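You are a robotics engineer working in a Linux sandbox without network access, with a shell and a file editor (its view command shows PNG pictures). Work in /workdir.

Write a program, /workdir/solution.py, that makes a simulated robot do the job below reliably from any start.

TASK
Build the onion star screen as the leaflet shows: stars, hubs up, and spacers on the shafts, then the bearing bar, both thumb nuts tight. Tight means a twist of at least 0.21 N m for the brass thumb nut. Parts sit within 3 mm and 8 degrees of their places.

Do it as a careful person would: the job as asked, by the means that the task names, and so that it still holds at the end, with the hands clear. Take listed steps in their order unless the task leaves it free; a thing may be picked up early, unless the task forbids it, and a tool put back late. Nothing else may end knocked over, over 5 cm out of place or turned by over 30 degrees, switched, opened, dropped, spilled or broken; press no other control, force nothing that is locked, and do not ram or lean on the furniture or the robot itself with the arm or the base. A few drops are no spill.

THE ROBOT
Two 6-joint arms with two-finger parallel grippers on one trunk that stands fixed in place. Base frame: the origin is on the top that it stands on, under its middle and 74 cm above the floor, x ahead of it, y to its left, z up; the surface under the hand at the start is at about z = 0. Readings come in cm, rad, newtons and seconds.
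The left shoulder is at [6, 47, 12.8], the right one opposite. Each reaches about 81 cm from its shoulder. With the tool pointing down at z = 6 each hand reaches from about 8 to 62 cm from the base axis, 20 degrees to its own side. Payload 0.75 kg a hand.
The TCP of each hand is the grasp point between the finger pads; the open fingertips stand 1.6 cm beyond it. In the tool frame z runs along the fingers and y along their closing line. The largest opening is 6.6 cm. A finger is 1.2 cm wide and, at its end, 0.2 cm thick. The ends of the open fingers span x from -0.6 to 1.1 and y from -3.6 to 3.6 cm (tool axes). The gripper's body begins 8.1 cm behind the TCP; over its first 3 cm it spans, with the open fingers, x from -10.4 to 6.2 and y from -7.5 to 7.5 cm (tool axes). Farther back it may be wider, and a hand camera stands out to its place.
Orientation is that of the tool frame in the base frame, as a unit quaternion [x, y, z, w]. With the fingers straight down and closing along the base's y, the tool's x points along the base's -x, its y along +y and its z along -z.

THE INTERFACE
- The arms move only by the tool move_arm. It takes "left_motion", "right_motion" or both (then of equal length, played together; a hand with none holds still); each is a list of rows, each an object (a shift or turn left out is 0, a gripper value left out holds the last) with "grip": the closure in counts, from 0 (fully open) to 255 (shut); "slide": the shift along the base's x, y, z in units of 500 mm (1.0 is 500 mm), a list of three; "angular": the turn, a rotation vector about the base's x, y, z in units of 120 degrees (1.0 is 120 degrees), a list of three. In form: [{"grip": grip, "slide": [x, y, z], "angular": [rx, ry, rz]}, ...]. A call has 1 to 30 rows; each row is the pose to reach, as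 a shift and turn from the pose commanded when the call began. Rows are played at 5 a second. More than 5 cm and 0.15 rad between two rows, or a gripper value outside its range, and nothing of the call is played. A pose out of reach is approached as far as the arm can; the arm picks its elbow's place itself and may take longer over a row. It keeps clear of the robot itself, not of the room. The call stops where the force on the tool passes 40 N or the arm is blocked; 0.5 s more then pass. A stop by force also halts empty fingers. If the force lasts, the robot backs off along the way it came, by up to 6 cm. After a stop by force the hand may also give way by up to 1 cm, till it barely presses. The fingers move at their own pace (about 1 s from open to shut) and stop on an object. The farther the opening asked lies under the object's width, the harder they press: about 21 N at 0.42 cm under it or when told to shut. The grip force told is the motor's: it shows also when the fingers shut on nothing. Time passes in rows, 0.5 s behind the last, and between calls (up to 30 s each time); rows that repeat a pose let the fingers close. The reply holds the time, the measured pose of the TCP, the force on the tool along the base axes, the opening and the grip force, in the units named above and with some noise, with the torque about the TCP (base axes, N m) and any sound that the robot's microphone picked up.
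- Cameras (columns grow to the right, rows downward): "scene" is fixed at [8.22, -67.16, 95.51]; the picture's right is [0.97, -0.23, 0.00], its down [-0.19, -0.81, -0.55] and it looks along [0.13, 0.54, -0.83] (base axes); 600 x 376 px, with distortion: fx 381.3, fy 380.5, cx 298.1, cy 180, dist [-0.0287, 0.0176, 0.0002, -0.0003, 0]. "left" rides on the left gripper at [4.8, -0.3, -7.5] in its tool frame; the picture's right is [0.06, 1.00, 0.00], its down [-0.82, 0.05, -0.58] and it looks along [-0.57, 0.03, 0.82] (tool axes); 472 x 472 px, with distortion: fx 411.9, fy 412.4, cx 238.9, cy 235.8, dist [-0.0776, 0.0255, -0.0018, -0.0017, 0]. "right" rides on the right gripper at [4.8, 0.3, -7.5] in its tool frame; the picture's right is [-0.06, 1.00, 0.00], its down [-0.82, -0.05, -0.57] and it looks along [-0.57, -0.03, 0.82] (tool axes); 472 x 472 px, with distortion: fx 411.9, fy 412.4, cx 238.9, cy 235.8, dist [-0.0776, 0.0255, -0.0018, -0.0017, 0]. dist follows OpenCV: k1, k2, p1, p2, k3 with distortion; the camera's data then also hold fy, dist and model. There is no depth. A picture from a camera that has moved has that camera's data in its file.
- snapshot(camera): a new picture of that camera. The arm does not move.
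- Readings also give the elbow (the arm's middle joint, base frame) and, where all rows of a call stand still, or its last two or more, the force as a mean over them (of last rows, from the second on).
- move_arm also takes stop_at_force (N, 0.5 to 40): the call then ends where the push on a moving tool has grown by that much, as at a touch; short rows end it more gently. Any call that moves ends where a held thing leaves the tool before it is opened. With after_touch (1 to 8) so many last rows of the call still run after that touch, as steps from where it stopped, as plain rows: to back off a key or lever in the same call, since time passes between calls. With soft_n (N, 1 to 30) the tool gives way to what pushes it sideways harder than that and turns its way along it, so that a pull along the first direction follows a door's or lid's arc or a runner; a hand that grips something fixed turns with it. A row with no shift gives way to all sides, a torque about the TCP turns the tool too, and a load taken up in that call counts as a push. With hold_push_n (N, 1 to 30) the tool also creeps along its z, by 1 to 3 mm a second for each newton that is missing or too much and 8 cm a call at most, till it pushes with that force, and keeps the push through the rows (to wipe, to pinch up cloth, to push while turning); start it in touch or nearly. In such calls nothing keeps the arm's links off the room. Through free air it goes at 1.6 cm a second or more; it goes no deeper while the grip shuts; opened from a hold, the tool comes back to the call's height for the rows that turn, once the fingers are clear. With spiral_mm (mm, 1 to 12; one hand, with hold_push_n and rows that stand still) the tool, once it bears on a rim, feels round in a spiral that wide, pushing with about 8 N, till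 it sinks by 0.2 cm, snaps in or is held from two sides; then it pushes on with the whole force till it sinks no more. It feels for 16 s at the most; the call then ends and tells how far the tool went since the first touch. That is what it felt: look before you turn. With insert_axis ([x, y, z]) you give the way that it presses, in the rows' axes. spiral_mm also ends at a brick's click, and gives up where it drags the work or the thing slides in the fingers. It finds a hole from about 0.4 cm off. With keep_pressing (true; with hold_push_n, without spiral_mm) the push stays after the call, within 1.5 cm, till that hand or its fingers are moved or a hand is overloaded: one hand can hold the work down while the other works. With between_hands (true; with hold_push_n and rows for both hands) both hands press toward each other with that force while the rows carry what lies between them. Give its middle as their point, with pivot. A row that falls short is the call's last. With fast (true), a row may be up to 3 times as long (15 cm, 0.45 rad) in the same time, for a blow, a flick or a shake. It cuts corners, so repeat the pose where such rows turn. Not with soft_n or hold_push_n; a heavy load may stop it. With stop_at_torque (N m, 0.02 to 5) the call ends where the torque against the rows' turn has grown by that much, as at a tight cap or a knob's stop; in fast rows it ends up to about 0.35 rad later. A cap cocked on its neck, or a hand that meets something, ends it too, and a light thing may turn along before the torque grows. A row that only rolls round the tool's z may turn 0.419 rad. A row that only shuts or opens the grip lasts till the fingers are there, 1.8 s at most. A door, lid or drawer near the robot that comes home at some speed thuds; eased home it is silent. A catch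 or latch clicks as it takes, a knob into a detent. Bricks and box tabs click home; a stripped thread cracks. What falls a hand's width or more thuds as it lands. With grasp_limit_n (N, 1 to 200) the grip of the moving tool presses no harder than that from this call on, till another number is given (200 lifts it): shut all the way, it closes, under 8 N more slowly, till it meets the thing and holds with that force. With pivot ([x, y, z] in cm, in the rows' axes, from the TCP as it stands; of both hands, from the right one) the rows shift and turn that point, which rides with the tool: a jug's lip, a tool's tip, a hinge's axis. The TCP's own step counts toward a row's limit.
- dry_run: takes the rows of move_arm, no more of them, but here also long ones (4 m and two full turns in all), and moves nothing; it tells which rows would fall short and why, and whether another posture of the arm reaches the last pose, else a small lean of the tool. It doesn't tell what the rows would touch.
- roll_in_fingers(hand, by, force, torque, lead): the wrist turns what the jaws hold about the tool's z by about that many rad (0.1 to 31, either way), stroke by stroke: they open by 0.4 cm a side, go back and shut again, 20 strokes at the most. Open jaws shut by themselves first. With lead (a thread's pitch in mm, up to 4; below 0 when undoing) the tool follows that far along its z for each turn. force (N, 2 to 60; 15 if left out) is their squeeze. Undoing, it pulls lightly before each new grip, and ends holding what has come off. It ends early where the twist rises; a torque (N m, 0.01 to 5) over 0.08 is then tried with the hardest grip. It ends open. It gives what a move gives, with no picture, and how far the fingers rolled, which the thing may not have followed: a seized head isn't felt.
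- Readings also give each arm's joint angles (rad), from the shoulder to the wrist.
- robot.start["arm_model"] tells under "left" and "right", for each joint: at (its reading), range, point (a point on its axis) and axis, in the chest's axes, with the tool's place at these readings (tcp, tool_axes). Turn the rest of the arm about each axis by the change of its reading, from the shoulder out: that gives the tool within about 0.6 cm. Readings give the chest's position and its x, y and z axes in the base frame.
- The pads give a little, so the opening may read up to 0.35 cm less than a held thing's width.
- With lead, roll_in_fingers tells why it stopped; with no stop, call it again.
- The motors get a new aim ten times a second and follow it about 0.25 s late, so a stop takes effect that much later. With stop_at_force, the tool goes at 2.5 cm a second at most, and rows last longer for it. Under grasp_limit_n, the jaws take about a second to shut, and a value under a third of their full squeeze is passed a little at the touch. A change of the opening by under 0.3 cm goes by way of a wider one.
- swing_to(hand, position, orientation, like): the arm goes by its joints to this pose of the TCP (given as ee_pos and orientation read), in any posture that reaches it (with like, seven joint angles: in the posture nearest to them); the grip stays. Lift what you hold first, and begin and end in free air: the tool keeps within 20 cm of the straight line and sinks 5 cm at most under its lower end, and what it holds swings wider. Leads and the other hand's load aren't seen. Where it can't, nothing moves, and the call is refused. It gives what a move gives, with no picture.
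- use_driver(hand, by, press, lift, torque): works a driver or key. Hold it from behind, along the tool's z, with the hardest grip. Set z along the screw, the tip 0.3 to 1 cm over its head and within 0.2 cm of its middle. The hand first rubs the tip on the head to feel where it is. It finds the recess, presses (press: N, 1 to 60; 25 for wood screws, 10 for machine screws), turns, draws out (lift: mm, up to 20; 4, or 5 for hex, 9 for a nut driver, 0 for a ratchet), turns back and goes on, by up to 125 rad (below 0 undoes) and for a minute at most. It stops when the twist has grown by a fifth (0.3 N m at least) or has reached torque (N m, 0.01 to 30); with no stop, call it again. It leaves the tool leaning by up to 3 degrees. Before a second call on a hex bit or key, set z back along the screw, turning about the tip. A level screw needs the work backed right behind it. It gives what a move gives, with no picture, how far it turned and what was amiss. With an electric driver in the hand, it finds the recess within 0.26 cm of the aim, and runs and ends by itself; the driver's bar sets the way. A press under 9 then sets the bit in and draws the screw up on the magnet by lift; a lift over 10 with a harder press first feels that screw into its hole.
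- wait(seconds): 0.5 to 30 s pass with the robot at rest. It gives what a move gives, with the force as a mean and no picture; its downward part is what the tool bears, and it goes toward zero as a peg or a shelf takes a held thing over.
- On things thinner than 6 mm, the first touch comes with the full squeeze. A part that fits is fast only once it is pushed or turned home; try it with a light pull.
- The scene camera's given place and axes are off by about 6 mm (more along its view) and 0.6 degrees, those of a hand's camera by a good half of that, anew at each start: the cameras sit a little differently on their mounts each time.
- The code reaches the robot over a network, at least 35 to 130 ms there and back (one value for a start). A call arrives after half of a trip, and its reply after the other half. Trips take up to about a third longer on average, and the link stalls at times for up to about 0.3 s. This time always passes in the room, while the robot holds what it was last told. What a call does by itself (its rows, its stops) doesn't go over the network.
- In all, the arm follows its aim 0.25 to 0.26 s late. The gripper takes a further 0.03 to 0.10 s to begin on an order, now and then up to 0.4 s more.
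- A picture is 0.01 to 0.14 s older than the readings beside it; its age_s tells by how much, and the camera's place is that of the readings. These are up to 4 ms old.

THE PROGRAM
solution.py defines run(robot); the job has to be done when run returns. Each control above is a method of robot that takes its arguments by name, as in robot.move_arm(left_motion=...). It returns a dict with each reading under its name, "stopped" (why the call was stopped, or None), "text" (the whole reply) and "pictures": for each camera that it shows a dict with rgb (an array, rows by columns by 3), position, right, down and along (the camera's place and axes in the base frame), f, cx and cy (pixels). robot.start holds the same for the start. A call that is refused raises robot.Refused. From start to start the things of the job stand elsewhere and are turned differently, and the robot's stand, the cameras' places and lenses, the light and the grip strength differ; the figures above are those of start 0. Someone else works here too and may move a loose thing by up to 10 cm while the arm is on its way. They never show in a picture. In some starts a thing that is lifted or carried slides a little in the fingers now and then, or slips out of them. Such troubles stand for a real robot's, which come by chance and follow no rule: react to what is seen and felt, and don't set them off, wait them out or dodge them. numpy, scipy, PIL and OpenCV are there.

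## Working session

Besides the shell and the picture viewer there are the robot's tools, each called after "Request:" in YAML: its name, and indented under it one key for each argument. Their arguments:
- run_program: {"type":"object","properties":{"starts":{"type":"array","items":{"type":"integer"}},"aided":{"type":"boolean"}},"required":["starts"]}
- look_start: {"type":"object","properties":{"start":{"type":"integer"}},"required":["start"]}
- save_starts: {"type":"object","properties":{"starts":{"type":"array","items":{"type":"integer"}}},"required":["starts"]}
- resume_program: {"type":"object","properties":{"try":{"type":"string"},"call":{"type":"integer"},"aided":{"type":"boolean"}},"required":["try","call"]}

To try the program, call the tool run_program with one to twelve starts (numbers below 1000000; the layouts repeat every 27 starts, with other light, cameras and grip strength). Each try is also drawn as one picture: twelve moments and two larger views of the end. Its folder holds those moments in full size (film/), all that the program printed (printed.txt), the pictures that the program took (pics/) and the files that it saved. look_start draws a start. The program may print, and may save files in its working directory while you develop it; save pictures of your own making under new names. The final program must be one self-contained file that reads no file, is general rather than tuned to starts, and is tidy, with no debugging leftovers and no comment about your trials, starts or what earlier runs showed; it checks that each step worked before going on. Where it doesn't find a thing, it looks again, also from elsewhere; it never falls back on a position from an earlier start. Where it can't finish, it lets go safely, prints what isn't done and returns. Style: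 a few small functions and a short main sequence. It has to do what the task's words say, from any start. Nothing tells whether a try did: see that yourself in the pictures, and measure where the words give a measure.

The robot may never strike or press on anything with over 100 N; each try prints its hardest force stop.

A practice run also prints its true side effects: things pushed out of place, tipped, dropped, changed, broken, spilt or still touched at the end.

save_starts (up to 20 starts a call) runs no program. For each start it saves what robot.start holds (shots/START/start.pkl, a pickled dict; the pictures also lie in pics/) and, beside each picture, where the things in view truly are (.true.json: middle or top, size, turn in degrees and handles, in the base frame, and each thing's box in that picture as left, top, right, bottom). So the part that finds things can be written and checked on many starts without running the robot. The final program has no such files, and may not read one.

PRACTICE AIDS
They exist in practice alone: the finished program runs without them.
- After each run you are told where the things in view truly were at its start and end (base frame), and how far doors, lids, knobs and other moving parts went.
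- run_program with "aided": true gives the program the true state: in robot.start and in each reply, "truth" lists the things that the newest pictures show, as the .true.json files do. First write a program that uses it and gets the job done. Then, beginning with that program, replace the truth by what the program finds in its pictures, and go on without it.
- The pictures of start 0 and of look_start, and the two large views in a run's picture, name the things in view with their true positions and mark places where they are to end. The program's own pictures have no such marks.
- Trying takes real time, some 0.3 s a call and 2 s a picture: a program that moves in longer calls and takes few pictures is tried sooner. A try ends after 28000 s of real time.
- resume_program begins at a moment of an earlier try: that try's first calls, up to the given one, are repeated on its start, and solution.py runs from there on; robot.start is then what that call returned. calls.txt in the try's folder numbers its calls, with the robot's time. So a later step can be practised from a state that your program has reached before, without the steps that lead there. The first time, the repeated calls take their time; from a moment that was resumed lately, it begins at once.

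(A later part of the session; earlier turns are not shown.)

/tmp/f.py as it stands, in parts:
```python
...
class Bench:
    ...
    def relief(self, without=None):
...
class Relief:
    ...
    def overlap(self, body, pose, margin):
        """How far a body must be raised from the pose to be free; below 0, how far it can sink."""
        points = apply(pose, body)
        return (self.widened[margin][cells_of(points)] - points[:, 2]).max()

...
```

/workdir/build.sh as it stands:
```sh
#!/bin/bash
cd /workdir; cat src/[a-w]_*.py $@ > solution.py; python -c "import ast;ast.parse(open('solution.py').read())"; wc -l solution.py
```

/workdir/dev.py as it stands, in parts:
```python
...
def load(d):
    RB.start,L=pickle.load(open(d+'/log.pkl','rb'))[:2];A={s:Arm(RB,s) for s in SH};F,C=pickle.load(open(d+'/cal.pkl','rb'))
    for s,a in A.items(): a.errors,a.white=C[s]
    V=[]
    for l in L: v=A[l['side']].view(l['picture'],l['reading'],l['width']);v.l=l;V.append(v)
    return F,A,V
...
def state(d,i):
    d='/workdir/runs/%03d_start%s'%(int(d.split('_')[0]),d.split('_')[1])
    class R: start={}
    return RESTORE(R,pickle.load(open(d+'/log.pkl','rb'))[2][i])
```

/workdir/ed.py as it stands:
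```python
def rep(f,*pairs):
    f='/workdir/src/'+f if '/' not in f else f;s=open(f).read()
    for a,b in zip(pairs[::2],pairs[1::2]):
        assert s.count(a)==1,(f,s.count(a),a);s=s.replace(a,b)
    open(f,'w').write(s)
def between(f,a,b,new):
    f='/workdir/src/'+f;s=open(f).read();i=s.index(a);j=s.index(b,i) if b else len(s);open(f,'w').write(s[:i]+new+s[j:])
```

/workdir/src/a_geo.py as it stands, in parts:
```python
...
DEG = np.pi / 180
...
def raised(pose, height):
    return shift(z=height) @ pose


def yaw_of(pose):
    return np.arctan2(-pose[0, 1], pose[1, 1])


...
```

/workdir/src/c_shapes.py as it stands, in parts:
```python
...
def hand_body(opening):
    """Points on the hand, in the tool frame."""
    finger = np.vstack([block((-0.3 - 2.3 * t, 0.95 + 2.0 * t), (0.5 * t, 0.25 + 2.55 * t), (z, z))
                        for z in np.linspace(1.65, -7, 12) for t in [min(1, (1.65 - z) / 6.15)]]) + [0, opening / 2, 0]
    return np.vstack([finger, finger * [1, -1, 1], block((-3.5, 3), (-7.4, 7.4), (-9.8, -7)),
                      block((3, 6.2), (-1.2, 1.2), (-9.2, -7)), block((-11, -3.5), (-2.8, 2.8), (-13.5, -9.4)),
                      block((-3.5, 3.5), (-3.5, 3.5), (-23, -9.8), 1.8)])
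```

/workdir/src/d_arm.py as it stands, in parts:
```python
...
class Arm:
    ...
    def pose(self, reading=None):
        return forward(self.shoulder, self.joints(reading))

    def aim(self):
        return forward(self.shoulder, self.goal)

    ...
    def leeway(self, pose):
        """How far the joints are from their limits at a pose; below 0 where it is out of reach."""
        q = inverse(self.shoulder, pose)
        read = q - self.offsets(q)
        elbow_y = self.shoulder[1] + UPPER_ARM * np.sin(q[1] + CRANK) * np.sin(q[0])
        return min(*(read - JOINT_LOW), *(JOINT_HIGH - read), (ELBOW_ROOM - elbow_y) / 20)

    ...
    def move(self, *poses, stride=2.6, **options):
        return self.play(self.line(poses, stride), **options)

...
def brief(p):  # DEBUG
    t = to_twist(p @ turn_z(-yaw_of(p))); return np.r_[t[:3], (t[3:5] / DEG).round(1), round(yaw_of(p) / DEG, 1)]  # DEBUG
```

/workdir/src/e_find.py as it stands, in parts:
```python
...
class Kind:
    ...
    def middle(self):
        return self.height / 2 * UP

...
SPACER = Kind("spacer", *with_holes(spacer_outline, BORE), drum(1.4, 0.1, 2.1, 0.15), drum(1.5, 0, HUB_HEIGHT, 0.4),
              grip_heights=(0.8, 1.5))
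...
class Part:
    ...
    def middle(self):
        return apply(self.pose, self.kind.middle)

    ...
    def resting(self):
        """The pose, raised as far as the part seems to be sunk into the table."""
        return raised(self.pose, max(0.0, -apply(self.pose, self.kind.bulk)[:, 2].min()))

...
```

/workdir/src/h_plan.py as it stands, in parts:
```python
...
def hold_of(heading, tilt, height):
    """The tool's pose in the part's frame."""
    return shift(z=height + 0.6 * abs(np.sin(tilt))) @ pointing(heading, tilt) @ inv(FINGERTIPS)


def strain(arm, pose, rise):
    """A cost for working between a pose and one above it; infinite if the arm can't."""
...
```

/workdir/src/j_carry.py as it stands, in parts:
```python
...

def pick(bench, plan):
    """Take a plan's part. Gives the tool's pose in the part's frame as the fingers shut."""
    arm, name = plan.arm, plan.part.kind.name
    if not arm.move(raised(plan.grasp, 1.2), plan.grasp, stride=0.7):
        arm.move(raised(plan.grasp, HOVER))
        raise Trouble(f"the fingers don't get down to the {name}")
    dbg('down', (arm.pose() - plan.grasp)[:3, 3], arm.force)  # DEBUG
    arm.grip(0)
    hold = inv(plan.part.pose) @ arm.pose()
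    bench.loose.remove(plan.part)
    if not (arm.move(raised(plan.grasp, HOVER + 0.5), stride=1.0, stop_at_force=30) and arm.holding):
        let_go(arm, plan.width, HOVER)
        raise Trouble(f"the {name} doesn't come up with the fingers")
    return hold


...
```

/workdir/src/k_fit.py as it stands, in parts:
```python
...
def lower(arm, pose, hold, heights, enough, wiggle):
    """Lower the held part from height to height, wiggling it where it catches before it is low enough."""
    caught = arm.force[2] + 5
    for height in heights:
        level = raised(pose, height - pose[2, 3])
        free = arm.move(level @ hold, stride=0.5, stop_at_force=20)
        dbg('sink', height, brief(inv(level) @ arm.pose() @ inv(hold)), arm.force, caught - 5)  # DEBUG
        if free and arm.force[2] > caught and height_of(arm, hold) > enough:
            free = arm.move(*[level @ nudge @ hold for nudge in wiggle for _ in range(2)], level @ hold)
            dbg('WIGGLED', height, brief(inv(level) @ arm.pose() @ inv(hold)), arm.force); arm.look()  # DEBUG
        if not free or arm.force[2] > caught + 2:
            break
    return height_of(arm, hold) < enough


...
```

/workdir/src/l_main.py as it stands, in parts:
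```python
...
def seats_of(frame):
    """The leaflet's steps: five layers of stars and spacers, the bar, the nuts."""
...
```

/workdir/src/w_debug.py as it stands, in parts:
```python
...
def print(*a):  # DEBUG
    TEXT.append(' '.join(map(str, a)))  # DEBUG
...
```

View /workdir/view/a.png

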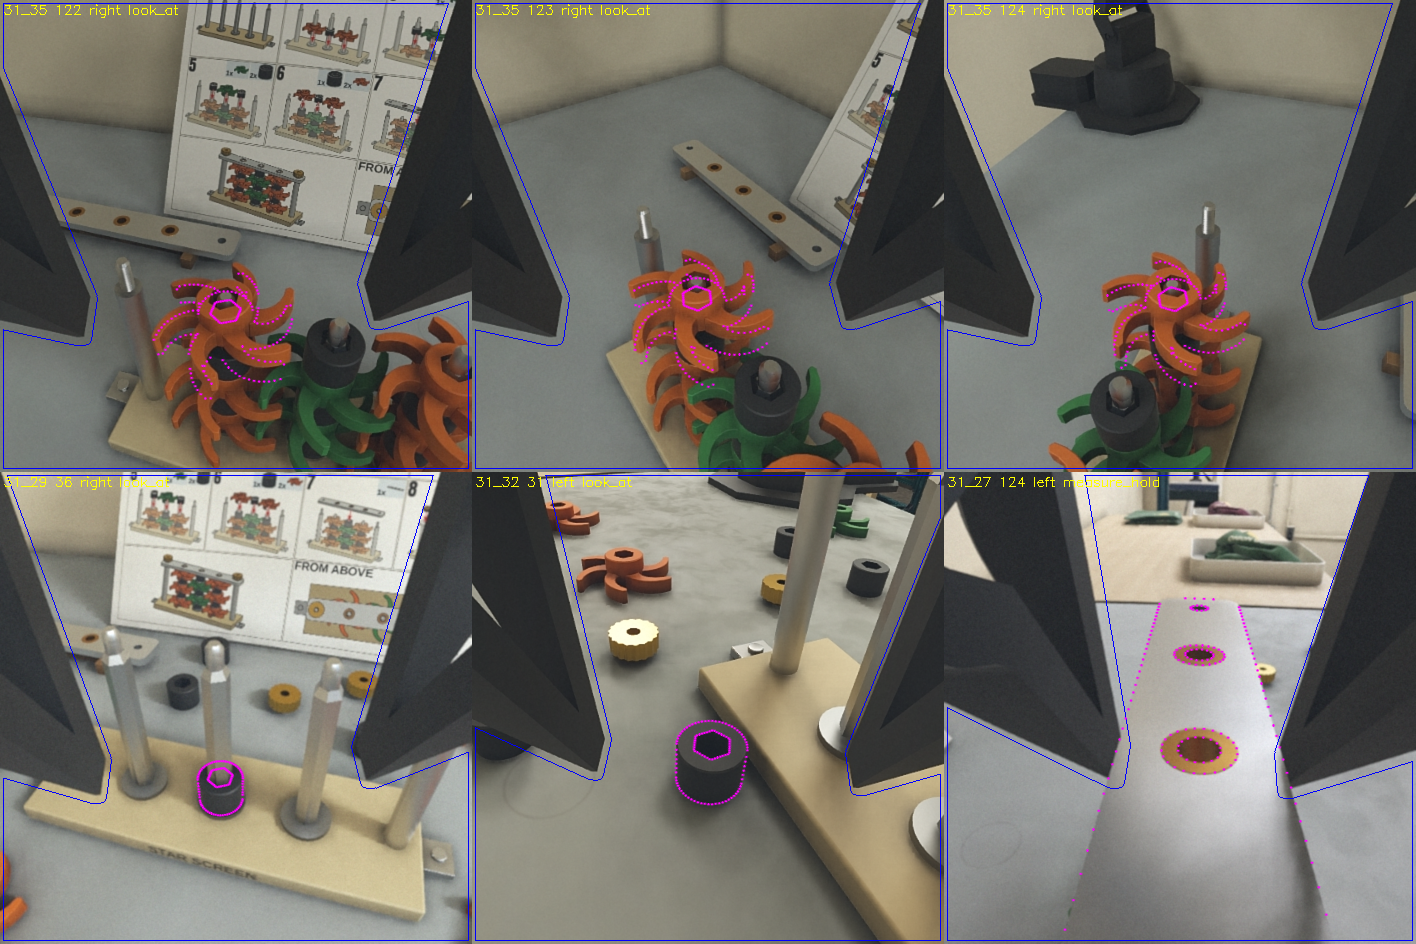

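```bash
cd /workdir && grep -v KEY runs/031_start35/log.txt | grep -A22 "\[125\] seek" | cut -c1-140; grep -h -B2 -A1 WIGGLED runs/031_start*/log.txt runs/029_start*/log.txt | grep -v "fall\|KEY\|CHECK\|hold" | cut -c1-120 | head -70
```

```text
  [125] seek right missing ['orange star']
  [125] suspect [32.28, -0.45, 12.96] 4.93 0.89
  [126] inspect [32.28, -0.53, 11.81, -4.6, 2.0, 3.6] moved [0.04, 0.0, -0.05] 0.89
CHECK 30 orange star call 440
== orange star [ 5.9 10.6] from [32.3 -0.4 12.9] 5  t 816.7
  [127] inspect [32.28, -0.55, 11.83, -4.4, 2.1, 3.8] moved [-0.0, -0.02, 0.02] 0.87
  [127] plan right 0.5 heading 63.74 tilt 10.15 to lean 0.0
  [127] settle 1 [[-0.0, 0.04, 0.07]]
  [128] pre [0.04, 0.07, -0.05, -0.3, -0.3, -0.5] 0.88
  [128] down [-0.0, -0.09, -0.43] [-0.7, 1.1, 1.7]
  [129] hold [0.01, -0.03, -0.03, -0.2, -0.2, -0.7] sup 0.87 w 2.86 26.9
  [130] hold [0.0, -0.0, -0.0, -0.0, -0.0, -0.1] sup 0.86 w 2.86 27.2
  [130] settle 1 [[-0.03, -0.04, -0.14], [-0.02, -0.04, -0.13]]
  [131] hold [-0.0, 0.0, 0.0, 0.0, -0.0, 0.0] sup 0.86 w 2.86 26.7
  [131] sink 13.5 [-0.07, -0.14, -0.11, 0.1, -0.4, -0.3] [3.3, 4.6, 2.2] -1.6
  [131] sink 11.87 [-0.07, -0.07, 0.26, 0.4, -0.6, -0.3] [1.5, 1.5, 3.2] -1.6
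  [131] sink 11.17 [-0.08, -0.07, 0.24, 0.6, -0.8, -0.3] [2.2, 2.4, 3.9] -1.6
  [131] fall 0.0 heading 60.46
  [131] sink 10.61 [-0.04, -0.07, 0.41, 0.7, -0.8, -0.3] [1.6, 1.9, 4.5] 3.9
CHECK 31 orange star call 460
  [132] seated [-0.13, -0.04, -0.02, 0.3, 0.1, -0.3] 0.85 0.9800000190734863
CHECK 32 bearing bar call 462
== bearing bar [-0. 13.] from [49.6 17.3  1.8] 0  t 851.3
  [122] sink 10.61 [0.06, -0.18, 0.89, -0.3, -0.4, -0.2] [-2.0, 3.5, 15.4] 8.0
  [122] WIGGLED 10.61 [0.04, -0.17, 0.72, -0.2, -0.3, -0.6] [3.5, -4.2, 4.6]
--
  [47] sink 7.74 [-0.01, -0.03, 0.86, -1.3, -0.8, -0.2] [4.2, -7.2, 6.2] -2.1
  [47] WIGGLED 7.74 [-0.01, -0.02, 0.43, -1.0, -0.6, -0.0] [8.2, -15.6, 3.0]
  [48] sink 4.32 [0.0, -0.05, 1.08, -1.6, -0.9, -0.3] [3.4, -5.6, 7.4] -2.1
  [48] WIGGLED 4.32 [-0.0, -0.02, 0.66, -1.5, -0.9, -0.0] [7.5, -14.2, -0.4]
--
  [59] sink 8.22 [0.02, 0.02, 0.44, -0.9, 0.3, 0.0] [3.0, -5.4, 4.5] -2.9
  [59] WIGGLED 8.22 [0.04, 0.03, 0.4, -0.7, 0.2, 0.0] [4.7, -9.3, -0.4]
  [60] sink 5.27 [0.02, -0.0, 0.67, -1.1, 0.4, 0.0] [2.4, -4.3, 5.1] -2.9
  [60] WIGGLED 5.27 [0.01, 0.03, 0.35, -0.9, 0.5, 0.0] [6.7, -12.3, 0.1]
--
  [84] sink 8.91 [-0.0, 0.02, 0.79, 0.9, -0.6, 0.3] [-3.6, -5.8, 14.9] 5.9
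  [84] WIGGLED 8.91 [-0.02, -0.02, 0.39, 0.3, -0.1, 0.4] [-3.4, -6.0, 4.2]
  [85] sink 6.66 [0.0, 0.01, 0.49, 0.5, -0.2, 0.1] [-2.1, -3.4, 10.3] 5.9
--
  [234] sink 13.4 [0.11, 0.04, 0.71, -0.6, -0.2, 0.2] [1.2, -0.7, 2.8] 1.2
  [234] sink 12.87 [0.13, 0.02, 1.18, -0.9, -0.2, 0.3] [0.3, 3.0, 13.5] 1.2
  [234] WIGGLED 12.87 [0.13, 0.02, 1.18, -1.3, -0.3, 0.2] [3.0, -3.8, 3.2]
DROP bearing bar [27.2  4.1 16.4]
--
  [59] sink 7.82 [-0.02, 0.06, 0.32, -0.7, -0.3, 0.1] [5.9, -9.8, 3.7] -4.4
  [59] WIGGLED 7.82 [0.0, 0.08, 0.43, -0.5, -0.6, -0.1] [7.5, -12.5, 0.4]
  [60] sink 4.48 [-0.0, 0.05, 0.91, -0.9, -0.8, 0.1] [0.6, -4.3, 4.2] -4.4
  [60] WIGGLED 4.48 [-0.01, 0.07, 0.72, -1.0, -0.7, 0.0] [6.8, -12.3, 0.4]
--
  [157] sink 13.5 [-0.1, -0.06, 0.14, 0.2, 0.0, -0.2] [-0.5, 1.9, 4.8] -0.3
  [157] WIGGLED 13.5 [-0.05, 0.02, 0.08, -0.1, -0.1, 0.1] [2.8, 8.7, 1.5]
  [158] sink 11.87 [-0.1, -0.05, 0.17, 0.2, -0.1, -0.0] [0.8, 2.2, 3.5] -0.3
--
  [85] sink 13.5 [-0.03, 0.05, 0.31, 0.0, -0.1, -0.4] [1.8, 0.9, 2.7] -1.1
  [85] sink 11.87 [-0.06, 0.03, 0.29, -0.1, -0.2, -0.3] [1.4, 1.9, 4.1] -1.1
  [85] WIGGLED 11.87 [-0.03, 0.13, 0.55, -0.1, -0.2, 0.1] [-5.5, -7.9, -2.1]
  [86] sink 11.17 [-0.05, -0.03, 0.36, -0.1, -0.4, 0.1] [2.1, 2.9, 3.7] -1.1
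```

```bash
cd /workdir && python - <<'EOF'
from ed import *
rep('j_carry.py','''def pick(bench, plan):''','''def reach_down(arm, pose):
    """Come straight down to a pose, and go on while the arm lags in free air. False if it is stopped."""
    free = arm.move(raised(pose, 1.2), pose, stride=0.7)
    for _ in range(3):
        lag = (arm.pose() - pose)[2, 3]
        if free and lag > 0.2 and arm.force[2] < 7:
            free = arm.move(raised(arm.aim(), -min(lag, 0.4)))
    return free


def pick(bench, plan):''','''    if not arm.move(raised(plan.grasp, 1.2), plan.grasp, stride=0.7):
''','''    if not reach_down(arm, plan.grasp):
''','''    hold = inv(plan.part.pose) @ arm.pose()
''','''    hold, arm.parted_at = inv(plan.part.pose) @ arm.pose(), plan.part.pose
''')
rep('k_fit.py','caught = arm.force[2] + 5','caught = np.clip(arm.force[2], 1.0, 3.5) + 5')
EOF
./build.sh
```

```text
1635 solution.py
```

Request:
run_program:
  starts: [39,40,41,42,43,44,45,46,47,48,49,50]

```text
start 39: the program ran to its end; ended at 1345 s after 682 calls; force stops 0; side effects: none; picture: runs/032_start39/film.png
truly, at the start (base frame, cm): cleaning star middle [20.1, 41.7, 1.1], turned 108.0 degrees; hex spacer middle [13.4, 20.6, 1.1], turned -120.0 degrees; cleaning star middle [23.5, -10.8, 1.1], turned -137.0 degrees; hex spacer middle [43.6, 10.7, 1.1], turned -105.0 degrees; cleaning star middle [37.1, 22.5, 1.1], turned -61.0 degrees; hex spacer middle [19.0, 5.6, 1.1], turned 134.0 degrees; cleaning star middle [34.8, -39.0, 1.1], turned 147.0 degrees; hex spacer middle [24.8, 1.3, 1.1], turned -147.0 degrees; cleaning star middle [22.2, 27.2, 1.1], turned 83.0 degrees; hex spacer middle [49.5, -8.7, 1.1], turned 72.0 degrees; hex spacer middle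 [50.5, 4.7, 1.1], turned -4.0 degrees; cleaning star middle [40.4, -8.6, 1.1], turned -129.0 degrees; hex spacer middle [38.5, 1.0, 1.1], turned -100.0 degrees; cleaning star middle [39.3, 42.2, 1.1], turned 44.0 degrees; bearing bar middle [49.5, 29.5, 1.8], turned -90.0 degrees; brass thumb nut middle [40.9, -20.2, 0.8], turned -127.0 degrees
truly, at the end (base frame, cm): cleaning star middle [32.5, 9.9, 7.3], turned 30.0 degrees; hex spacer middle [32.5, 9.9, 5.1], turned -90.0 degrees; cleaning star middle [32.5, -1.9, 7.3], turned -150.0 degrees; cleaning star middle [32.5, 4.0, 5.1], turned -90.0 degrees; cleaning star middle [32.5, -1.9, 2.9], turned -150.0 degrees; cleaning star middle [32.5, 9.9, 11.6], turned 90.0 degrees; cleaning star middle [32.5, 4.0, 9.4], turned -30.0 degrees; cleaning star middle [32.5, -1.9, 11.6], turned 150.0 degrees; cleaning star middle [32.5, 9.9, 2.9], turned -30.0 degrees; bearing bar middle [32.5, 4.0, 13.4], turned -90.0 degrees; brass thumb nut middle [32.5, -7.8, 14.6], turned -122.0 degrees; brass thumb nut middle [32.5, 15.8, 14.6], turned 105.0 degrees; wooden rest middle [49.5, 29.5, 0.7], turned -90.0 degrees
Trying again: the spacer has moved.
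Trying again: the spacer isn't as it was.
ALL DONE

start 40: the program ran to its end; ended at 1338 s after 689 calls; force stops 0; side effects: none; picture: runs/032_start40/film.png
truly, at the start (base frame, cm): cleaning star middle [21.4, 44.0, 1.1], turned -7.0 degrees; hex spacer middle [17.4, 19.6, 1.1], turned 136.0 degrees; cleaning star middle [41.6, -10.8, 1.1], turned 179.0 degrees; hex spacer middle [18.1, -2.9, 1.1], turned -14.0 degrees; cleaning star middle [37.4, 16.2, 1.1], turned 22.0 degrees; hex spacer middle [18.6, 27.6, 1.1], turned -92.0 degrees; cleaning star middle [62.0, -34.1, 1.1], turned -64.0 degrees; hex spacer middle [36.5, -25.5, 1.1], turned -78.0 degrees; cleaning star middle [20.7, 9.6, 1.1], turned -139.0 degrees; hex spacer middle [23.2, -10.0, 1.1], turned -16.0 degrees; cleaning star middle [42.5, -41.1, 1.1], turned -18.0 degrees; hex spacer middle [50.1, -24.5, 1.1], turned -118.0 degrees; cleaning star middle [25.8, -47.1, 1.1], turned 133.0 degrees; hex spacer middle [44.1, 4.6, 1.1], turned -48.0 degrees; cleaning star middle [35.1, 42.6, 1.1], turned 80.0 degrees; bearing bar middle [49.5, 24.5, 1.8], turned -90.0 degrees
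truly, at the end (base frame, cm): cleaning star middle [32.5, 4.9, 2.9], turned -90.0 degrees; cleaning star middle [32.5, -6.9, 11.6], turned -150.0 degrees; cleaning star middle [32.5, -1.0, 5.1], turned 30.0 degrees; cleaning star middle [32.5, -6.9, 7.3], turned -30.0 degrees; cleaning star middle [32.5, 4.9, 11.6], turned -152.0 degrees; cleaning star middle [32.5, -1.0, 9.4], turned 31.0 degrees; cleaning star middle [32.5, -6.9, 2.9], turned -150.0 degrees; cleaning star middle [32.5, 4.9, 7.3], turned 31.0 degrees; bearing bar middle [32.4, -0.9, 13.4], turned -90.0 degrees; brass thumb nut middle [32.5, 10.8, 14.6], turned -43.0 degrees; brass thumb nut middle [32.5, -12.8, 14.6], turned 179.0 degrees; wooden rest middle [49.5, 24.5, 0.7], turned -90.0 degrees
ALL DONE

start 41: the program ran to its end; ended at 1284 s after 679 calls; force stops 0; side effects: none; picture: runs/032_start41/film.png
truly, at the start (base frame, cm): cleaning star middle [7.9, 32.3, 1.1], turned 120.0 degrees; hex spacer middle [13.9, 22.1, 1.1], turned -120.0 degrees; cleaning star middle [14.7, -24.4, 1.1], turned -86.0 degrees; hex spacer middle [13.4, -0.8, 1.1], turned -67.0 degrees; cleaning star middle [38.4, 12.2, 1.1], turned -45.0 degrees; hex spacer middle [24.9, -24.0, 1.1], turned 100.0 degrees; cleaning star middle [40.0, -35.6, 1.1], turned 72.0 degrees; hex spacer middle [49.1, -42.9, 1.1], turned 6.0 degrees; cleaning star middle [23.3, 12.2, 1.1], turned -178.0 degrees; hex spacer middle [40.5, -3.1, 1.1], turned -7.0 degrees; cleaning star middle [17.4, -37.1, 1.1], turned 93.0 degrees; cleaning star middle [44.7, -24.2, 1.1], turned -167.0 degrees; hex spacer middle [50.5, -4.5, 1.1], turned -93.0 degrees; cleaning star middle [60.8, 27.4, 1.1],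 turned 77.0 degrees; bearing bar middle [49.5, 19.5, 1.8], turned -90.0 degrees; brass thumb nut middle [44.9, -12.2, 0.8], turned -39.0 degrees
truly, at the end (base frame, cm): cleaning star middle [32.5, -0.1, 2.9], turned -30.0 degrees; hex spacer middle [32.5, -0.1, 5.1], turned -90.0 degrees; cleaning star middle [32.5, -11.9, 7.3], turned -91.0 degrees; hex spacer middle [32.5, -0.1, 9.4], turned -30.0 degrees; cleaning star middle [32.5, -6.0, 5.1], turned -30.0 degrees; cleaning star middle [32.5, -11.9, 2.9], turned 90.0 degrees; cleaning star middle [32.5, -0.1, 11.6], turned -151.0 degrees; hex spacer middle [32.5, -6.0, 2.9], turned 29.0 degrees; cleaning star middle [32.5, -6.0, 9.4], turned 89.0 degrees; cleaning star middle [32.5, -11.9, 11.6], turned -150.0 degrees; cleaning star middle [32.5, -0.1, 7.3], turned 30.0 degrees; bearing bar middle [32.5, -6.0, 13.4], turned -90.0 degrees; brass thumb nut middle [32.5, 5.8, 14.6], turned 0.0 degrees; brass thumb nut middle [32.5, -17.8, 14.6], turned 41.0 degrees; wooden rest middle [49.5, 19.5, 0.7], turned -90.0 degrees
ALL DONE

start 42: the program ran to its end; ended at 1357 s after 686 calls; force stops 0; side effects: none; picture: runs/032_start42/film.png
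truly, at the start (base frame, cm): cleaning star middle [25.4, 23.1, 1.1], turned -114.0 degrees; hex spacer middle [58.7, 22.1, 1.1], turned -74.0 degrees; cleaning star middle [22.0, -6.8, 1.1], turned -116.0 degrees; hex spacer middle [35.6, 23.8, 1.1], turned -47.0 degrees; cleaning star middle [38.0, 12.4, 1.1], turned 176.0 degrees; hex spacer middle [38.8, -13.5, 1.1], turned -70.0 degrees; cleaning star middle [33.8, -45.2, 1.1], turned 48.0 degrees; cleaning star middle [20.1, 9.9, 1.1], turned 170.0 degrees; hex spacer middle [42.0, -5.2, 1.1], turned -40.0 degrees; cleaning star middle [20.1, -44.2, 1.1], turned -91.0 degrees; hex spacer middle [41.1, 4.3, 1.1], turned -30.0 degrees; cleaning star middle [39.2, -29.7, 1.1], turned 102.0 degrees; hex spacer middle [29.4, -21.0, 1.1], turned 39.0 degrees; cleaning star middle [32.4, 36.1, 1.1], turned 36.0 degrees; bearing bar middle [48.7, 18.3, 1.8], turned -92.0 degrees; brass thumb nut middle [60.1, -32.4, 0.8], turned -92.0 degrees
truly, at the end (base frame, cm): cleaning star middle [32.5, -0.1, 7.3], turned -151.0 degrees; cleaning star middle [32.5, -11.9, 11.6], turned -89.0 degrees; hex spacer middle [32.5, -0.1, 9.4], turned -91.0 degrees; cleaning star middle [32.5, -6.0, 5.1], turned 150.0 degrees; cleaning star middle [32.5, -0.1, 11.6], turned 149.0 degrees; hex spacer middle [32.5, -6.0, 2.9], turned -30.0 degrees; cleaning star middle [32.5, -6.0, 9.4], turned 30.0 degrees; hex spacer middle [32.5, -0.1, 5.1], turned -29.0 degrees; cleaning star middle [32.5, -11.9, 7.3], turned 149.0 degrees; cleaning star middle [32.5, -0.1, 2.9], turned -30.0 degrees; bearing bar middle [32.5, -6.1, 13.4], turned -90.0 degrees; brass thumb nut middle [32.5, 5.8, 14.6], turned -102.0 degrees; wooden rest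 middle [48.7, 18.3, 0.7], turned -92.0 degrees
ALL DONE

start 43: the program ran to its end; ended at 1312 s after 676 calls; force stops 0; side effects: none; picture: runs/032_start43/film.png
truly, at the start (base frame, cm): cleaning star middle [7.3, 28.4, 1.1], turned -120.0 degrees; hex spacer middle [39.2, 20.8, 1.1], turned -42.0 degrees; cleaning star middle [13.7, -23.3, 1.1], turned 126.0 degrees; hex spacer middle [38.7, -4.7, 1.1], turned -177.0 degrees; cleaning star middle [23.2, 7.1, 1.1], turned 114.0 degrees; hex spacer middle [24.3, -10.8, 1.1], turned 165.0 degrees; cleaning star middle [49.8, -40.6, 1.1], turned 77.0 degrees; hex spacer middle [23.3, -17.1, 1.1], turned 98.0 degrees; cleaning star middle [28.9, 26.8, 1.1], turned 24.0 degrees; hex spacer middle [25.8, -4.8, 1.1], turned 86.0 degrees; cleaning star middle [20.8, -40.5, 1.1], turned 83.0 degrees; hex spacer middle [46.5, -3.5, 1.1], turned -53.0 degrees; cleaning star middle [32.4, -33.8, 1.1], turned 169.0 degrees; hex spacer middle [18.6, -7.1, 1.1], turned 35.0 degrees; cleaning star middle [21.6, 42.9, 1.1], turned 102.0 degrees; bearing bar middle [46.5, 28.9, 1.8], turned -90.0 degrees
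truly, at the end (base frame, cm): cleaning star middle [32.5, 9.9, 7.3], turned -150.0 degrees; cleaning star middle [32.5, -1.9, 11.6], turned 90.0 degrees; hex spacer middle [32.5, 4.0, 2.9], turned 90.0 degrees; cleaning star middle [32.5, 4.0, 5.1], turned 150.0 degrees; cleaning star middle [32.5, -1.9, 2.9], turned 150.0 degrees; cleaning star middle [32.5, 9.9, 11.6], turned 31.0 degrees; cleaning star middle [32.5, 4.0, 9.4], turned -30.0 degrees; cleaning star middle [32.5, -1.9, 7.3], turned -151.0 degrees; hex spacer middle [32.5, 9.9, 9.4], turned 30.0 degrees; cleaning star middle [32.5, 9.9, 2.9], turned 30.0 degrees; bearing bar middle [32.4, 4.1, 13.4], turned -90.0 degrees; brass thumb nut middle [32.5, 15.8, 14.6], turned -101.0 degrees; brass thumb nut middle [32.5, -7.8, 14.6], turned 119.0 degrees; wooden rest middle [46.5, 28.9, 0.7], turned -90.0 degrees
ALL DONE

start 44: the program ran to its end; ended at 1288 s after 695 calls; force stops 0; side effects: none; picture: runs/032_start44/film.png
truly, at the start (base frame, cm): cleaning star middle [6.6, 25.9, 1.1], turned -118.0 degrees; hex spacer middle [49.1, -5.1, 1.1], turned -113.0 degrees; cleaning star middle [12.8, -23.2, 1.1], turned -104.0 degrees; hex spacer middle [49.2, -15.0, 1.1], turned 11.0 degrees; cleaning star middle [34.9, 15.3, 1.1], turned -27.0 degrees; hex spacer middle [49.6, -30.6, 1.1], turned -43.0 degrees; cleaning star middle [37.6, -48.1, 1.1], turned 103.0 degrees; hex spacer middle [32.2, -35.1, 1.1], turned -1.0 degrees; cleaning star middle [19.8, 15.3, 1.1], turned 177.0 degrees; hex spacer middle [41.2, 4.0, 1.1], turned 92.0 degrees; cleaning star middle [19.9, -35.3, 1.1], turned -47.0 degrees; hex spacer middle [21.7, -24.2, 1.1], turned 72.0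 degrees; cleaning star middle [22.4, -4.2, 1.1], turned -53.0 degrees; hex spacer middle [23.8, 5.7, 1.1], turned 34.0 degrees; cleaning star middle [35.3, 29.2, 1.1], turned -166.0 degrees; bearing bar middle [49.5, 19.5, 1.8], turned -90.0 degrees
truly, at the end (base frame, cm): cleaning star middle [32.5, -0.1, 7.3], turned 150.0 degrees; hex spacer middle [32.5, -0.1, 5.1], turned -150.0 degrees; cleaning star middle [32.5, -11.9, 7.3], turned -90.0 degrees; hex spacer middle [32.5, -6.0, 7.3], turned 33.0 degrees; cleaning star middle [32.5, -6.0, 5.1], turned -29.0 degrees; hex spacer middle [32.5, -6.0, 11.6], turned -31.0 degrees; cleaning star middle [32.5, -11.9, 2.9], turned 150.0 degrees; hex spacer middle [32.5, -11.9, 9.4], turned -30.0 degrees; cleaning star middle [32.5, -0.1, 11.6], turned -149.0 degrees; hex spacer middle [32.5, -6.0, 2.9], turned 150.0 degrees; cleaning star middle [32.5, -6.0, 9.4], turned -30.0 degrees; hex spacer middle [32.5, -0.1, 9.4], turned 90.0 degrees; cleaning star middle [32.5, -11.9, 11.6], turned -29.0 degrees; hex spacer middle [32.5, -11.9, 5.1], turned -30.0 degrees; cleaning star middle [32.5, -0.1, 2.9], turned 150.0 degrees; bearing bar middle [32.4, -5.9, 13.4], turned -90.0 degrees
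ALL DONE

start 45: the program ran to its end; ended at 1296 s after 670 calls; force stops 0; side effects: none; picture: runs/032_start45/film.png
truly, at the start (base frame, cm): cleaning star middle [26.9, 31.1, 1.1], turned -69.0 degrees; hex spacer middle [26.4, -3.9, 1.1], turned 59.0 degrees; cleaning star middle [15.5, -25.4, 1.1], turned 108.0 degrees; hex spacer middle [21.1, 4.6, 1.1], turned -3.0 degrees; cleaning star middle [39.0, 17.0, 1.1], turned -56.0 degrees; hex spacer middle [16.1, -10.7, 1.1], turned -117.0 degrees; cleaning star middle [50.4, -48.1, 1.1], turned 25.0 degrees; hex spacer middle [39.7, -21.1, 1.1], turned -122.0 degrees; cleaning star middle [21.2, 17.1, 1.1], turned 2.0 degrees; hex spacer middle [60.9, 20.9, 1.1], turned 52.0 degrees; cleaning star middle [20.9, -48.5, 1.1], turned 95.0 degrees; hex spacer middle [45.8, 0.0, 1.1], turned -140.0 degrees; cleaning star middle [37.4, -32.3, 1.1], turned 119.0 degrees; hex spacer middle [39.2, 1.6, 1.1], turned 45.0 degrees; cleaning star middle [37.4, 28.8, 1.1], turned 0.0 degrees; bearing bar middle [49.5, 19.5, 1.8], turned -90.0 degrees
truly, at the end (base frame, cm): cleaning star middle [32.5, -0.1, 2.9], turned -90.0 degrees; cleaning star middle [32.5, -11.9, 11.6], turned 91.0 degrees; hex spacer middle [32.5, -0.1, 9.4], turned -30.0 degrees; cleaning star middle [32.5, -6.0, 5.1], turned -90.0 degrees; cleaning star middle [32.5, -11.9, 2.9], turned 90.0 degrees; cleaning star middle [32.5, -0.1, 11.6], turned 30.0 degrees; hex spacer middle [32.5, -0.1, 5.1], turned 89.0 degrees; cleaning star middle [32.5, -6.0, 9.4], turned 151.0 degrees; cleaning star middle [32.5, -11.9, 7.3], turned 151.0 degrees; cleaning star middle [32.5, -0.1, 7.3], turned -29.0 degrees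; bearing bar middle [32.5, -5.9, 13.4], turned -90.0 degrees; brass thumb nut middle [32.5, 5.8, 14.6], turned -61.0 degrees; brass thumb nut middle [32.5, -17.8, 14.6], turned 56.0 degrees; wooden rest middle [49.5, 19.5, 0.7], turned -90.0 degrees
ALL DONE

start 46: the program ran to its end; ended at 1350 s after 689 calls; force stops 0; side effects: none; picture: runs/032_start46/film.png
truly, at the start (base frame, cm): cleaning star middle [24.5, 27.0, 1.1], turned -121.0 degrees; hex spacer middle [23.4, 5.6, 1.1], turned 94.0 degrees; cleaning star middle [59.4, -34.3, 1.1], turned -12.0 degrees; hex spacer middle [40.3, 5.4, 1.1], turned 101.0 degrees; cleaning star middle [37.8, 17.4, 1.1], turned -174.0 degrees; hex spacer middle [24.0, -0.7, 1.1], turned -27.0 degrees; cleaning star middle [43.8, -43.7, 1.1], turned -132.0 degrees; hex spacer middle [20.6, -16.1, 1.1], turned 81.0 degrees; cleaning star middle [13.6, 5.8, 1.1], turned -5.0 degrees; hex spacer middle [42.4, -3.7, 1.1], turned -24.0 degrees; cleaning star middle [30.4, -41.5, 1.1], turned -174.0 degrees; hex spacer middle [45.2, -18.5, 1.1], turned 125.0 degrees; cleaning star middle [34.2, -30.0, 1.1], turned 78.0 degrees; hex spacer middle [40.0, -15.6, 1.1], turned -175.0 degrees; cleaning star middle [40.2, 32.3, 1.1], turned 175.0 degrees; bearing bar middle [49.5, 19.5, 1.8], turned -90.0 degrees
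truly, at the end (base frame, cm): cleaning star middle [32.5, -0.1, 7.3], turned -150.0 degrees; hex spacer middle [32.5, -0.1, 9.4], turned 90.0 degrees; cleaning star middle [32.5, -11.9, 7.3], turned -29.0 degrees; hex spacer middle [32.5, -0.1, 5.1], turned 150.0 degrees; cleaning star middle [32.5, -6.0, 5.1], turned 150.0 degrees; hex spacer middle [32.5, -6.0, 7.3], turned -30.0 degrees; cleaning star middle [32.5, -11.9, 2.9], turned -90.0 degrees; cleaning star middle [32.5, -0.1, 11.6], turned 30.0 degrees; cleaning star middle [32.5, -6.0, 9.4], turned -149.0 degrees; hex spacer middle [32.5, -11.9, 9.4], turned 90.0 degrees; cleaning star middle [32.5, -11.9, 11.6], turned 91.0 degrees; cleaning star middle [32.5, -0.1, 2.9], turned 150.0 degrees; bearing bar middle [32.4, -6.0, 13.4], turned -90.0 degrees; brass thumb nut middle [32.5, 5.8, 14.6], turned 17.0 degrees; brass thumb nut middle [32.5, -17.8, 14.6], turned 46.0 degrees; wooden rest middle [49.5, 19.5, 0.7], turned -90.0 degrees
Trying again: the arm was stopped on its way.
ALL DONE

start 47: the program ran to its end; ended at 1283 s after 683 calls; force stops 0; side effects: none; picture: runs/032_start47/film.png
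truly, at the start (base frame, cm): hex spacer middle [41.8, 2.7, 1.1], turned 13.0 degrees; cleaning star middle [15.2, -5.7, 1.1], turned -20.0 degrees; hex spacer middle [21.4, 5.6, 1.1], turned -93.0 degrees; cleaning star middle [31.2, 27.0, 1.1], turned 137.0 degrees; hex spacer middle [18.8, -18.7, 1.1], turned 44.0 degrees; cleaning star middle [39.1, -29.8, 1.1], turned -85.0 degrees; hex spacer middle [36.4, -10.3, 1.1], turned -61.0 degrees; cleaning star middle [9.2, 12.9, 1.1], turned -43.0 degrees; hex spacer middle [40.1, 11.9, 1.1], turned -38.0 degrees; cleaning star middle [30.1, -45.8, 1.1], turned -11.0 degrees; cleaning star middle [36.2, -19.9, 1.1], turned 83.0 degrees; hex spacer middle [28.0, -15.8, 1.1], turned 51.0 degrees; cleaning star middle [35.0, 40.3, 1.1], turned 8.0 degrees; bearing bar middle [44.5, 29.5, 1.8], turned -90.0 degrees; brass thumb nut middle [43.4, -7.9, 0.8], turned 48.0 degrees; brass thumb nut middle [34.7, 6.4, 0.8], turned -1.0 degrees
truly, at the end (base frame, cm): cleaning star middle [27.5, 9.9, 7.3], turned -150.0 degrees; hex spacer middle [27.5, 4.0, 7.3], turned 29.0 degrees; cleaning star middle [27.5, -1.9, 11.6], turned -30.0 degrees; cleaning star middle [27.5, 4.0, 5.1], turned 90.0 degrees; hex spacer middle [27.5, -1.9, 9.4], turned 30.0 degrees; cleaning star middle [27.5, -1.9, 2.9], turned -30.0 degrees; hex spacer middle [27.5, 9.9, 9.4], turned -90.0 degrees; cleaning star middle [27.5, 9.9, 11.6], turned -29.0 degrees; hex spacer middle [27.5, 9.9, 5.1], turned -90.0 degrees; cleaning star middle [27.5, 4.0, 9.4], turned 30.0 degrees; cleaning star middle [27.5, -1.9, 7.3], turned 89.0 degrees; cleaning star middle [27.5, 9.9, 2.9], turned -30.0 degrees; bearing bar middle [27.5, 4.1, 13.4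], turned -90.0 degrees; brass thumb nut middle [27.5, -7.8, 14.6], turned 18.0 degrees; brass thumb nut middle [27.5, 15.8, 14.6], turned 18.0 degrees; wooden rest middle [44.5, 29.5, 0.7], turned -90.0 degrees
Trying again: the green star has moved.
Trying again: the green star isn't as it was.
ALL DONE

start 48: the program ran to its end; ended at 976 s after 418 calls; force stops 0; side effects: none; picture: runs/032_start48/film.png
truly, at the start (base frame, cm): cleaning star middle [21.6, 38.6, 1.1], turned 70.0 degrees; hex spacer middle [36.4, -10.1, 1.1], turned -102.0 degrees; cleaning star middle [16.8, -26.8, 1.1], turned 116.0 degrees; hex spacer middle [45.5, -10.9, 1.1], turned 98.0 degrees; cleaning star middle [22.9, 25.7, 1.1], turned -106.0 degrees; hex spacer middle [43.5, 0.8, 1.1], turned -174.0 degrees; cleaning star middle [38.6, -50.0, 1.1], turned -11.0 degrees; hex spacer middle [20.9, 10.2, 1.1], turned -172.0 degrees; cleaning star middle [9.0, 11.7, 1.1], turned 169.0 degrees; hex spacer middle [21.0, -4.6, 1.1], turned 72.0 degrees; cleaning star middle [23.8, -44.0, 1.1], turned 165.0 degrees; hex spacer middle [13.0, -6.2, 1.1], turned 62.0 degrees; cleaning star middle [39.7, -27.8, 1.1], turned -36.0 degrees; hex spacer middle [30.3, -21.0, 1.1], turned -97.0 degrees; cleaning star middle [36.5, 39.8, 1.1], turned -106.0 degrees; bearing bar middle [44.5, 19.5, 1.8], turned -90.0 degrees
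truly, at the end (base frame, cm): cleaning star middle [27.5, -0.1, 7.3], turned 152.0 degrees; hex spacer middle [27.5, -11.9, 9.5], turned -90.0 degrees; cleaning star middle [16.8, -26.8, 1.1], turned 116.0 degrees; hex spacer middle [27.5, -0.1, 9.5], turned 150.0 degrees; cleaning star middle [27.5, -6.0, 5.1], turned -91.0 degrees; hex spacer middle [43.5, 0.8, 1.1], turned -174.0 degrees; cleaning star middle [27.5, -11.9, 2.9], turned -30.0 degrees; hex spacer middle [27.5, -0.1, 5.1], turned -150.0 degrees; cleaning star middle [9.0, 11.7, 1.1], turned 169.0 degrees; cleaning star middle [27.5, -6.0, 9.4], turned -149.0 degrees; hex spacer middle [27.5, -6.0, 7.3], turned 29.0 degrees; cleaning star middle [27.5, -11.9, 7.3], turned -30.0 degrees; hex spacer middle [27.5, -11.9, 5.1], turned 150.0 degrees; cleaning star middle [27.5, -0.1, 2.9], turned -150.0 degrees; bearing bar middle [44.5, 19.5, 1.8], turned -90.0 degrees; brass thumb nut middle [49.6, -38.7, 0.8], turned 64.0 degrees
Trying again: the spacer has moved.
Trying again: the spacer isn't as it was.
Trying again: no spacer can be reached.
Trying again: no spacer can be reached.
Trying again: no spacer can be reached.
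Trying again: no spacer can be reached.
Trying again: no spacer can be reached.
Trying again: no spacer can be reached.
Trying again: no spacer can be reached.
Trying again: no spacer can be reached.
Not done: still to be fitted are spacer, orange star, orange star, bearing bar, thumb nut, thumb nut

start 49: the program ran to its end; ended at 1366 s after 698 calls; force stops 0; side effects: none; picture: runs/032_start49/film.png
truly, at the start (base frame, cm): cleaning star middle [18.2, 20.8, 1.1], turned 78.0 degrees; hex spacer middle [42.3, -31.8, 1.1], turned -155.0 degrees; cleaning star middle [3.2, -15.1, 1.1], turned 110.0 degrees; hex spacer middle [57.9, -31.3, 1.1], turned -166.0 degrees; cleaning star middle [30.2, 16.3, 1.1], turned 5.0 degrees; hex spacer middle [11.9, -23.7, 1.1], turned -111.0 degrees; cleaning star middle [35.1, -47.3, 1.1], turned -17.0 degrees; hex spacer middle [40.3, -14.8, 1.1], turned -21.0 degrees; cleaning star middle [13.0, -1.4, 1.1], turned -161.0 degrees; hex spacer middle [35.8, 0.2, 1.1], turned -47.0 degrees; cleaning star middle [22.7, -47.7, 1.1], turned 130.0 degrees; hex spacer middle [20.9, -17.0, 1.1], turned -98.0 degrees; cleaning star middle [32.4, -31.9, 1.1], turned 31.0 degrees; hex spacer middle [34.8, -15.6, 1.1], turned 12.0 degrees; cleaning star middle [30.5, 29.1, 1.1], turned -118.0 degrees; bearing bar middle [43.6, 20.0, 1.8], turned -92.0 degrees
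truly, at the end (base frame, cm): cleaning star middle [27.5, -0.1, 7.3], turned 90.0 degrees; hex spacer middle [27.5, -11.9, 9.5], turned -89.0 degrees; cleaning star middle [27.5, -11.9, 11.6], turned 90.0 degrees; cleaning star middle [27.5, -6.0, 5.1], turned 30.0 degrees; hex spacer middle [27.5, -0.1, 9.4], turned -90.0 degrees; cleaning star middle [27.5, -11.9, 2.9], turned 30.0 degrees; cleaning star middle [27.5, -0.1, 11.6], turned -92.0 degrees; hex spacer middle [27.5, -6.0, 2.9], turned -30.0 degrees; cleaning star middle [27.5, -6.0, 9.4], turned -151.0 degrees; cleaning star middle [27.5, -11.9, 7.3], turned 90.0 degrees; hex spacer middle [27.5, -0.1, 5.1], turned 90.0 degrees; cleaning star middle [27.5, -0.1, 2.9], turned -150.0 degrees; bearing bar middle [27.4, -5.9, 13.4], turned -90.0 degrees; brass thumb nut middle [27.5, 5.8, 14.6], turned 75.0 degrees; brass thumb nut middle [27.5, -17.8, 14.6], turned 17.0 degrees; wooden rest middle [43.6, 20.0, 0.7], turned -92.0 degrees
Trying again: the arm was stopped on its way.
Trying again: the green star doesn't come up with the fingers.
ALL DONE

start 50: the program ran to its end; ended at 1371 s after 714 calls; force stops 0; side effects: none; picture: runs/032_start50/film.png
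truly, at the start (base frame, cm): cleaning star middle [23.0, 18.2, 1.1], turned -87.0 degrees; hex spacer middle [23.2, 3.7, 1.1], turned -104.0 degrees; cleaning star middle [20.4, -21.5, 1.1], turned -65.0 degrees; hex spacer middle [44.5, 6.2, 1.1], turned -5.0 degrees; cleaning star middle [7.0, 32.3, 1.1], turned 80.0 degrees; hex spacer middle [45.5, -28.6, 1.1], turned -27.0 degrees; cleaning star middle [37.0, -43.1, 1.1], turned -3.0 degrees; hex spacer middle [16.7, 1.0, 1.1], turned -151.0 degrees; cleaning star middle [34.4, 23.4, 1.1], turned 77.0 degrees; hex spacer middle [33.2, -14.0, 1.1], turned -146.0 degrees; cleaning star middle [25.3, -35.1, 1.1], turned 30.0 degrees; hex spacer middle [42.8, -4.2, 1.1], turned -92.0 degrees; cleaning star middle [34.8, -23.2, 1.1], turned 106.0 degrees; hex spacer middle [48.7, -21.5, 1.1], turned 124.0 degrees; cleaning star middle [20.7, 41.9, 1.1], turned 114.0 degrees; bearing bar middle [46.5, 36.2, 1.8], turned -100.0 degrees
truly, at the end (base frame, cm): cleaning star middle [32.5, 9.9, 11.6], turned -90.0 degrees; hex spacer middle [32.5, 4.0, 2.9], turned -150.0 degrees; cleaning star middle [32.5, -1.9, 11.6], turned -90.0 degrees; cleaning star middle [32.5, 4.0, 5.1], turned -150.0 degrees; cleaning star middle [32.5, -1.9, 2.9], turned 30.0 degrees; cleaning star middle [32.5, 9.9, 7.3], turned 31.0 degrees; cleaning star middle [32.5, 4.0, 9.4], turned 90.0 degrees; hex spacer middle [32.5, 9.9, 9.4], turned -90.0 degrees; cleaning star middle [32.5, -2.0, 7.3], turned 150.0 degrees; cleaning star middle [32.5, 9.9, 2.9], turned 30.0 degrees; bearing bar middle [32.5, 3.9, 13.4], turned -90.0 degrees; brass thumb nut middle [32.5, 15.8, 14.6], turned 176.0 degrees; brass thumb nut middle [32.5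, -7.8, 14.6], turned 39.0 degrees; wooden rest middle [46.5, 36.2, 0.7], turned -100.0 degrees
Trying again: the spacer doesn't come up with the fingers.
Trying again: the arm was stopped on its way.
ALL DONE
```

```bash
cd /workdir && export OMP_NUM_THREADS=1 && grep -H "^STOP" runs/032_start*/log.txt | grep -v "torque grew\|as much as was asked" | cut -c10-130; grep -h -B2 "doesn't come up" runs/032_start*/log.txt | cut -c1-120; grep -v KEY runs/032_start48/log.txt | grep -m1 -B1 -A5 "no spacer"; grep leaflet runs/032_start48/log.txt; python - <<'EOF'
from dev import *
C=pickle.load(open('runs/032_start48/log.pkl','rb'))[2]
b=state('32_48',len(C)-16);seat=seats_of(b.frame)[len(b.fitted)]
print([(p.kind.name,p.middle.round(1).tolist(),p.fallen) for p in b.loose],brief(b.frame),brief(b.leaflet))
p=[x for x in b.loose if x.kind is SPACER][0];rel=b.relief(p)
for arm in b.arms:
  R=[]
  for h,t,z in itertools.product(range(0,360,5),range(-40,61,5),(0.8,1.5)):
    g=p.resting@hold_of(h*DEG,t*DEG,z);s=strain(arm,g,4.5)
    R.append((round(float(rel.overlap(hand_body(4.2),g,.4)),2),round(yaw_of(g)/DEG),t,z,round(float(s),1),round(float(arm.leeway(g)),2)))
  print(arm.side,sorted(r for r in R if r[4]<99)[:8]);print('   any',sorted(R)[:4])
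EOF
```

```text
start46/log.txt:STOP left row 14 (left hand): the held thing left the tool 1113.0 [32.25  5.36 19.  ] [-4.8  7.5 -3.4]
start49/log.txt:STOP left row 11 (left hand): the held thing left the tool 385.6 [30.64  7.51 19.87] [ 6.1 -7.4  2.5]
start49/log.txt:STOP left row 5 (left hand): the held thing left the tool 419.1 [30.41 13.09  6.51] [ 0.8 -1.   0.5]
start50/log.txt:STOP right row 8 (right hand): the held thing left the tool 1118.2 [ 39.6  -12.04  17.42] [1.2 0.4 3.4]
  [70] down [-0.04, -0.01, 0.2] [0.3, -0.9, 2.6]
STOP left row 5 (left hand): the held thing left the tool 419.1 [30.41 13.09  6.51] [ 0.8 -1.   0.5]
Trying again: the green star doesn't come up with the fingers.
--
  [104] pre [0.01, -0.01, 0.03, 0.1, 0.0, 0.2] 0.99
  [104] down [0.0, -0.0, -0.07] [1.0, 2.2, 3.9]
Trying again: the spacer doesn't come up with the fingers.
CHECK 26 spacer call 363
Trying again: no spacer can be reached.
CHECK 27 spacer call 363
  [106] seek right missing []
CHECK 28 spacer call 365
Trying again: no spacer can be reached.
CHECK 29 spacer call 365
  [30] leaflet [49.6, -6.0, 0.0, 0.0, 0.0, -0.0] found [6, 2, 7, 2, 1] fallen 0
[('orange star', [16.6, -26.5, 1.1], False), ('thumb nut', [28.2, -52.5, 0.6], False), ('bearing bar', [44.6, 13.6, 1.9], False), ('thumb nut', [49.4, -38.7, 0.7], False), ('orange star', [9.2, 12.0, 1.2], False), ('spacer', [43.7, 1.1, 0.9], False)] [27.548 -5.708  0.     0.     0.    -0.5  ] [49.6 -6.   0.   0.   0.  -0. ]
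left [(0.8, 104, -40, 1.5, 2.0, 0.33), (0.8, 109, -40, 1.5, 2.1, 0.26), (0.8, 114, -40, 1.5, 2.1, 0.19), (0.8, 119, -40, 1.5, 2.3, 0.14), (0.8, 124, -40, 1.5, 2.5, 0.1), (0.8, 139, -40, 1.5, 2.3, 0.14), (0.8, 144, -40, 1.5, 2.1, 0.2), (0.81, 74, -35, 1.5, 1.5, 0.41)]
   any [(0.37, 54, 55, 1.5, inf, -0.36), (0.4, 54, 50, 1.5, inf, -0.36), (0.4, 59, 50, 1.5, inf, -0.36), (0.41, -121, -40, 1.5, inf, -0.36)]
right [(0.41, -121, -40, 1.5, 2.4, 0.12), (0.43, 29, 45, 1.5, 1.2, 0.23), (0.47, 39, 40, 1.5, 0.3, 0.18), (0.47, 44, 40, 1.5, 0.1, 0.14), (0.48, 49, 40, 1.5, 0.0, 0.11), (0.48, 54, 40, 1.5, 0.0, 0.11), (0.48, 59, 40, 1.5, 0.1, 0.14), (0.51, 34, 35, 1.5, 0.3, 0.35)]
   any [(0.37, 54, 55, 1.5, inf, -0.65), (0.4, 54, 50, 1.5, inf, -0.16), (0.4, 59, 50, 1.5, inf, -0.07), (0.41, -121, -40, 1.5, 2.4, 0.12)]
```

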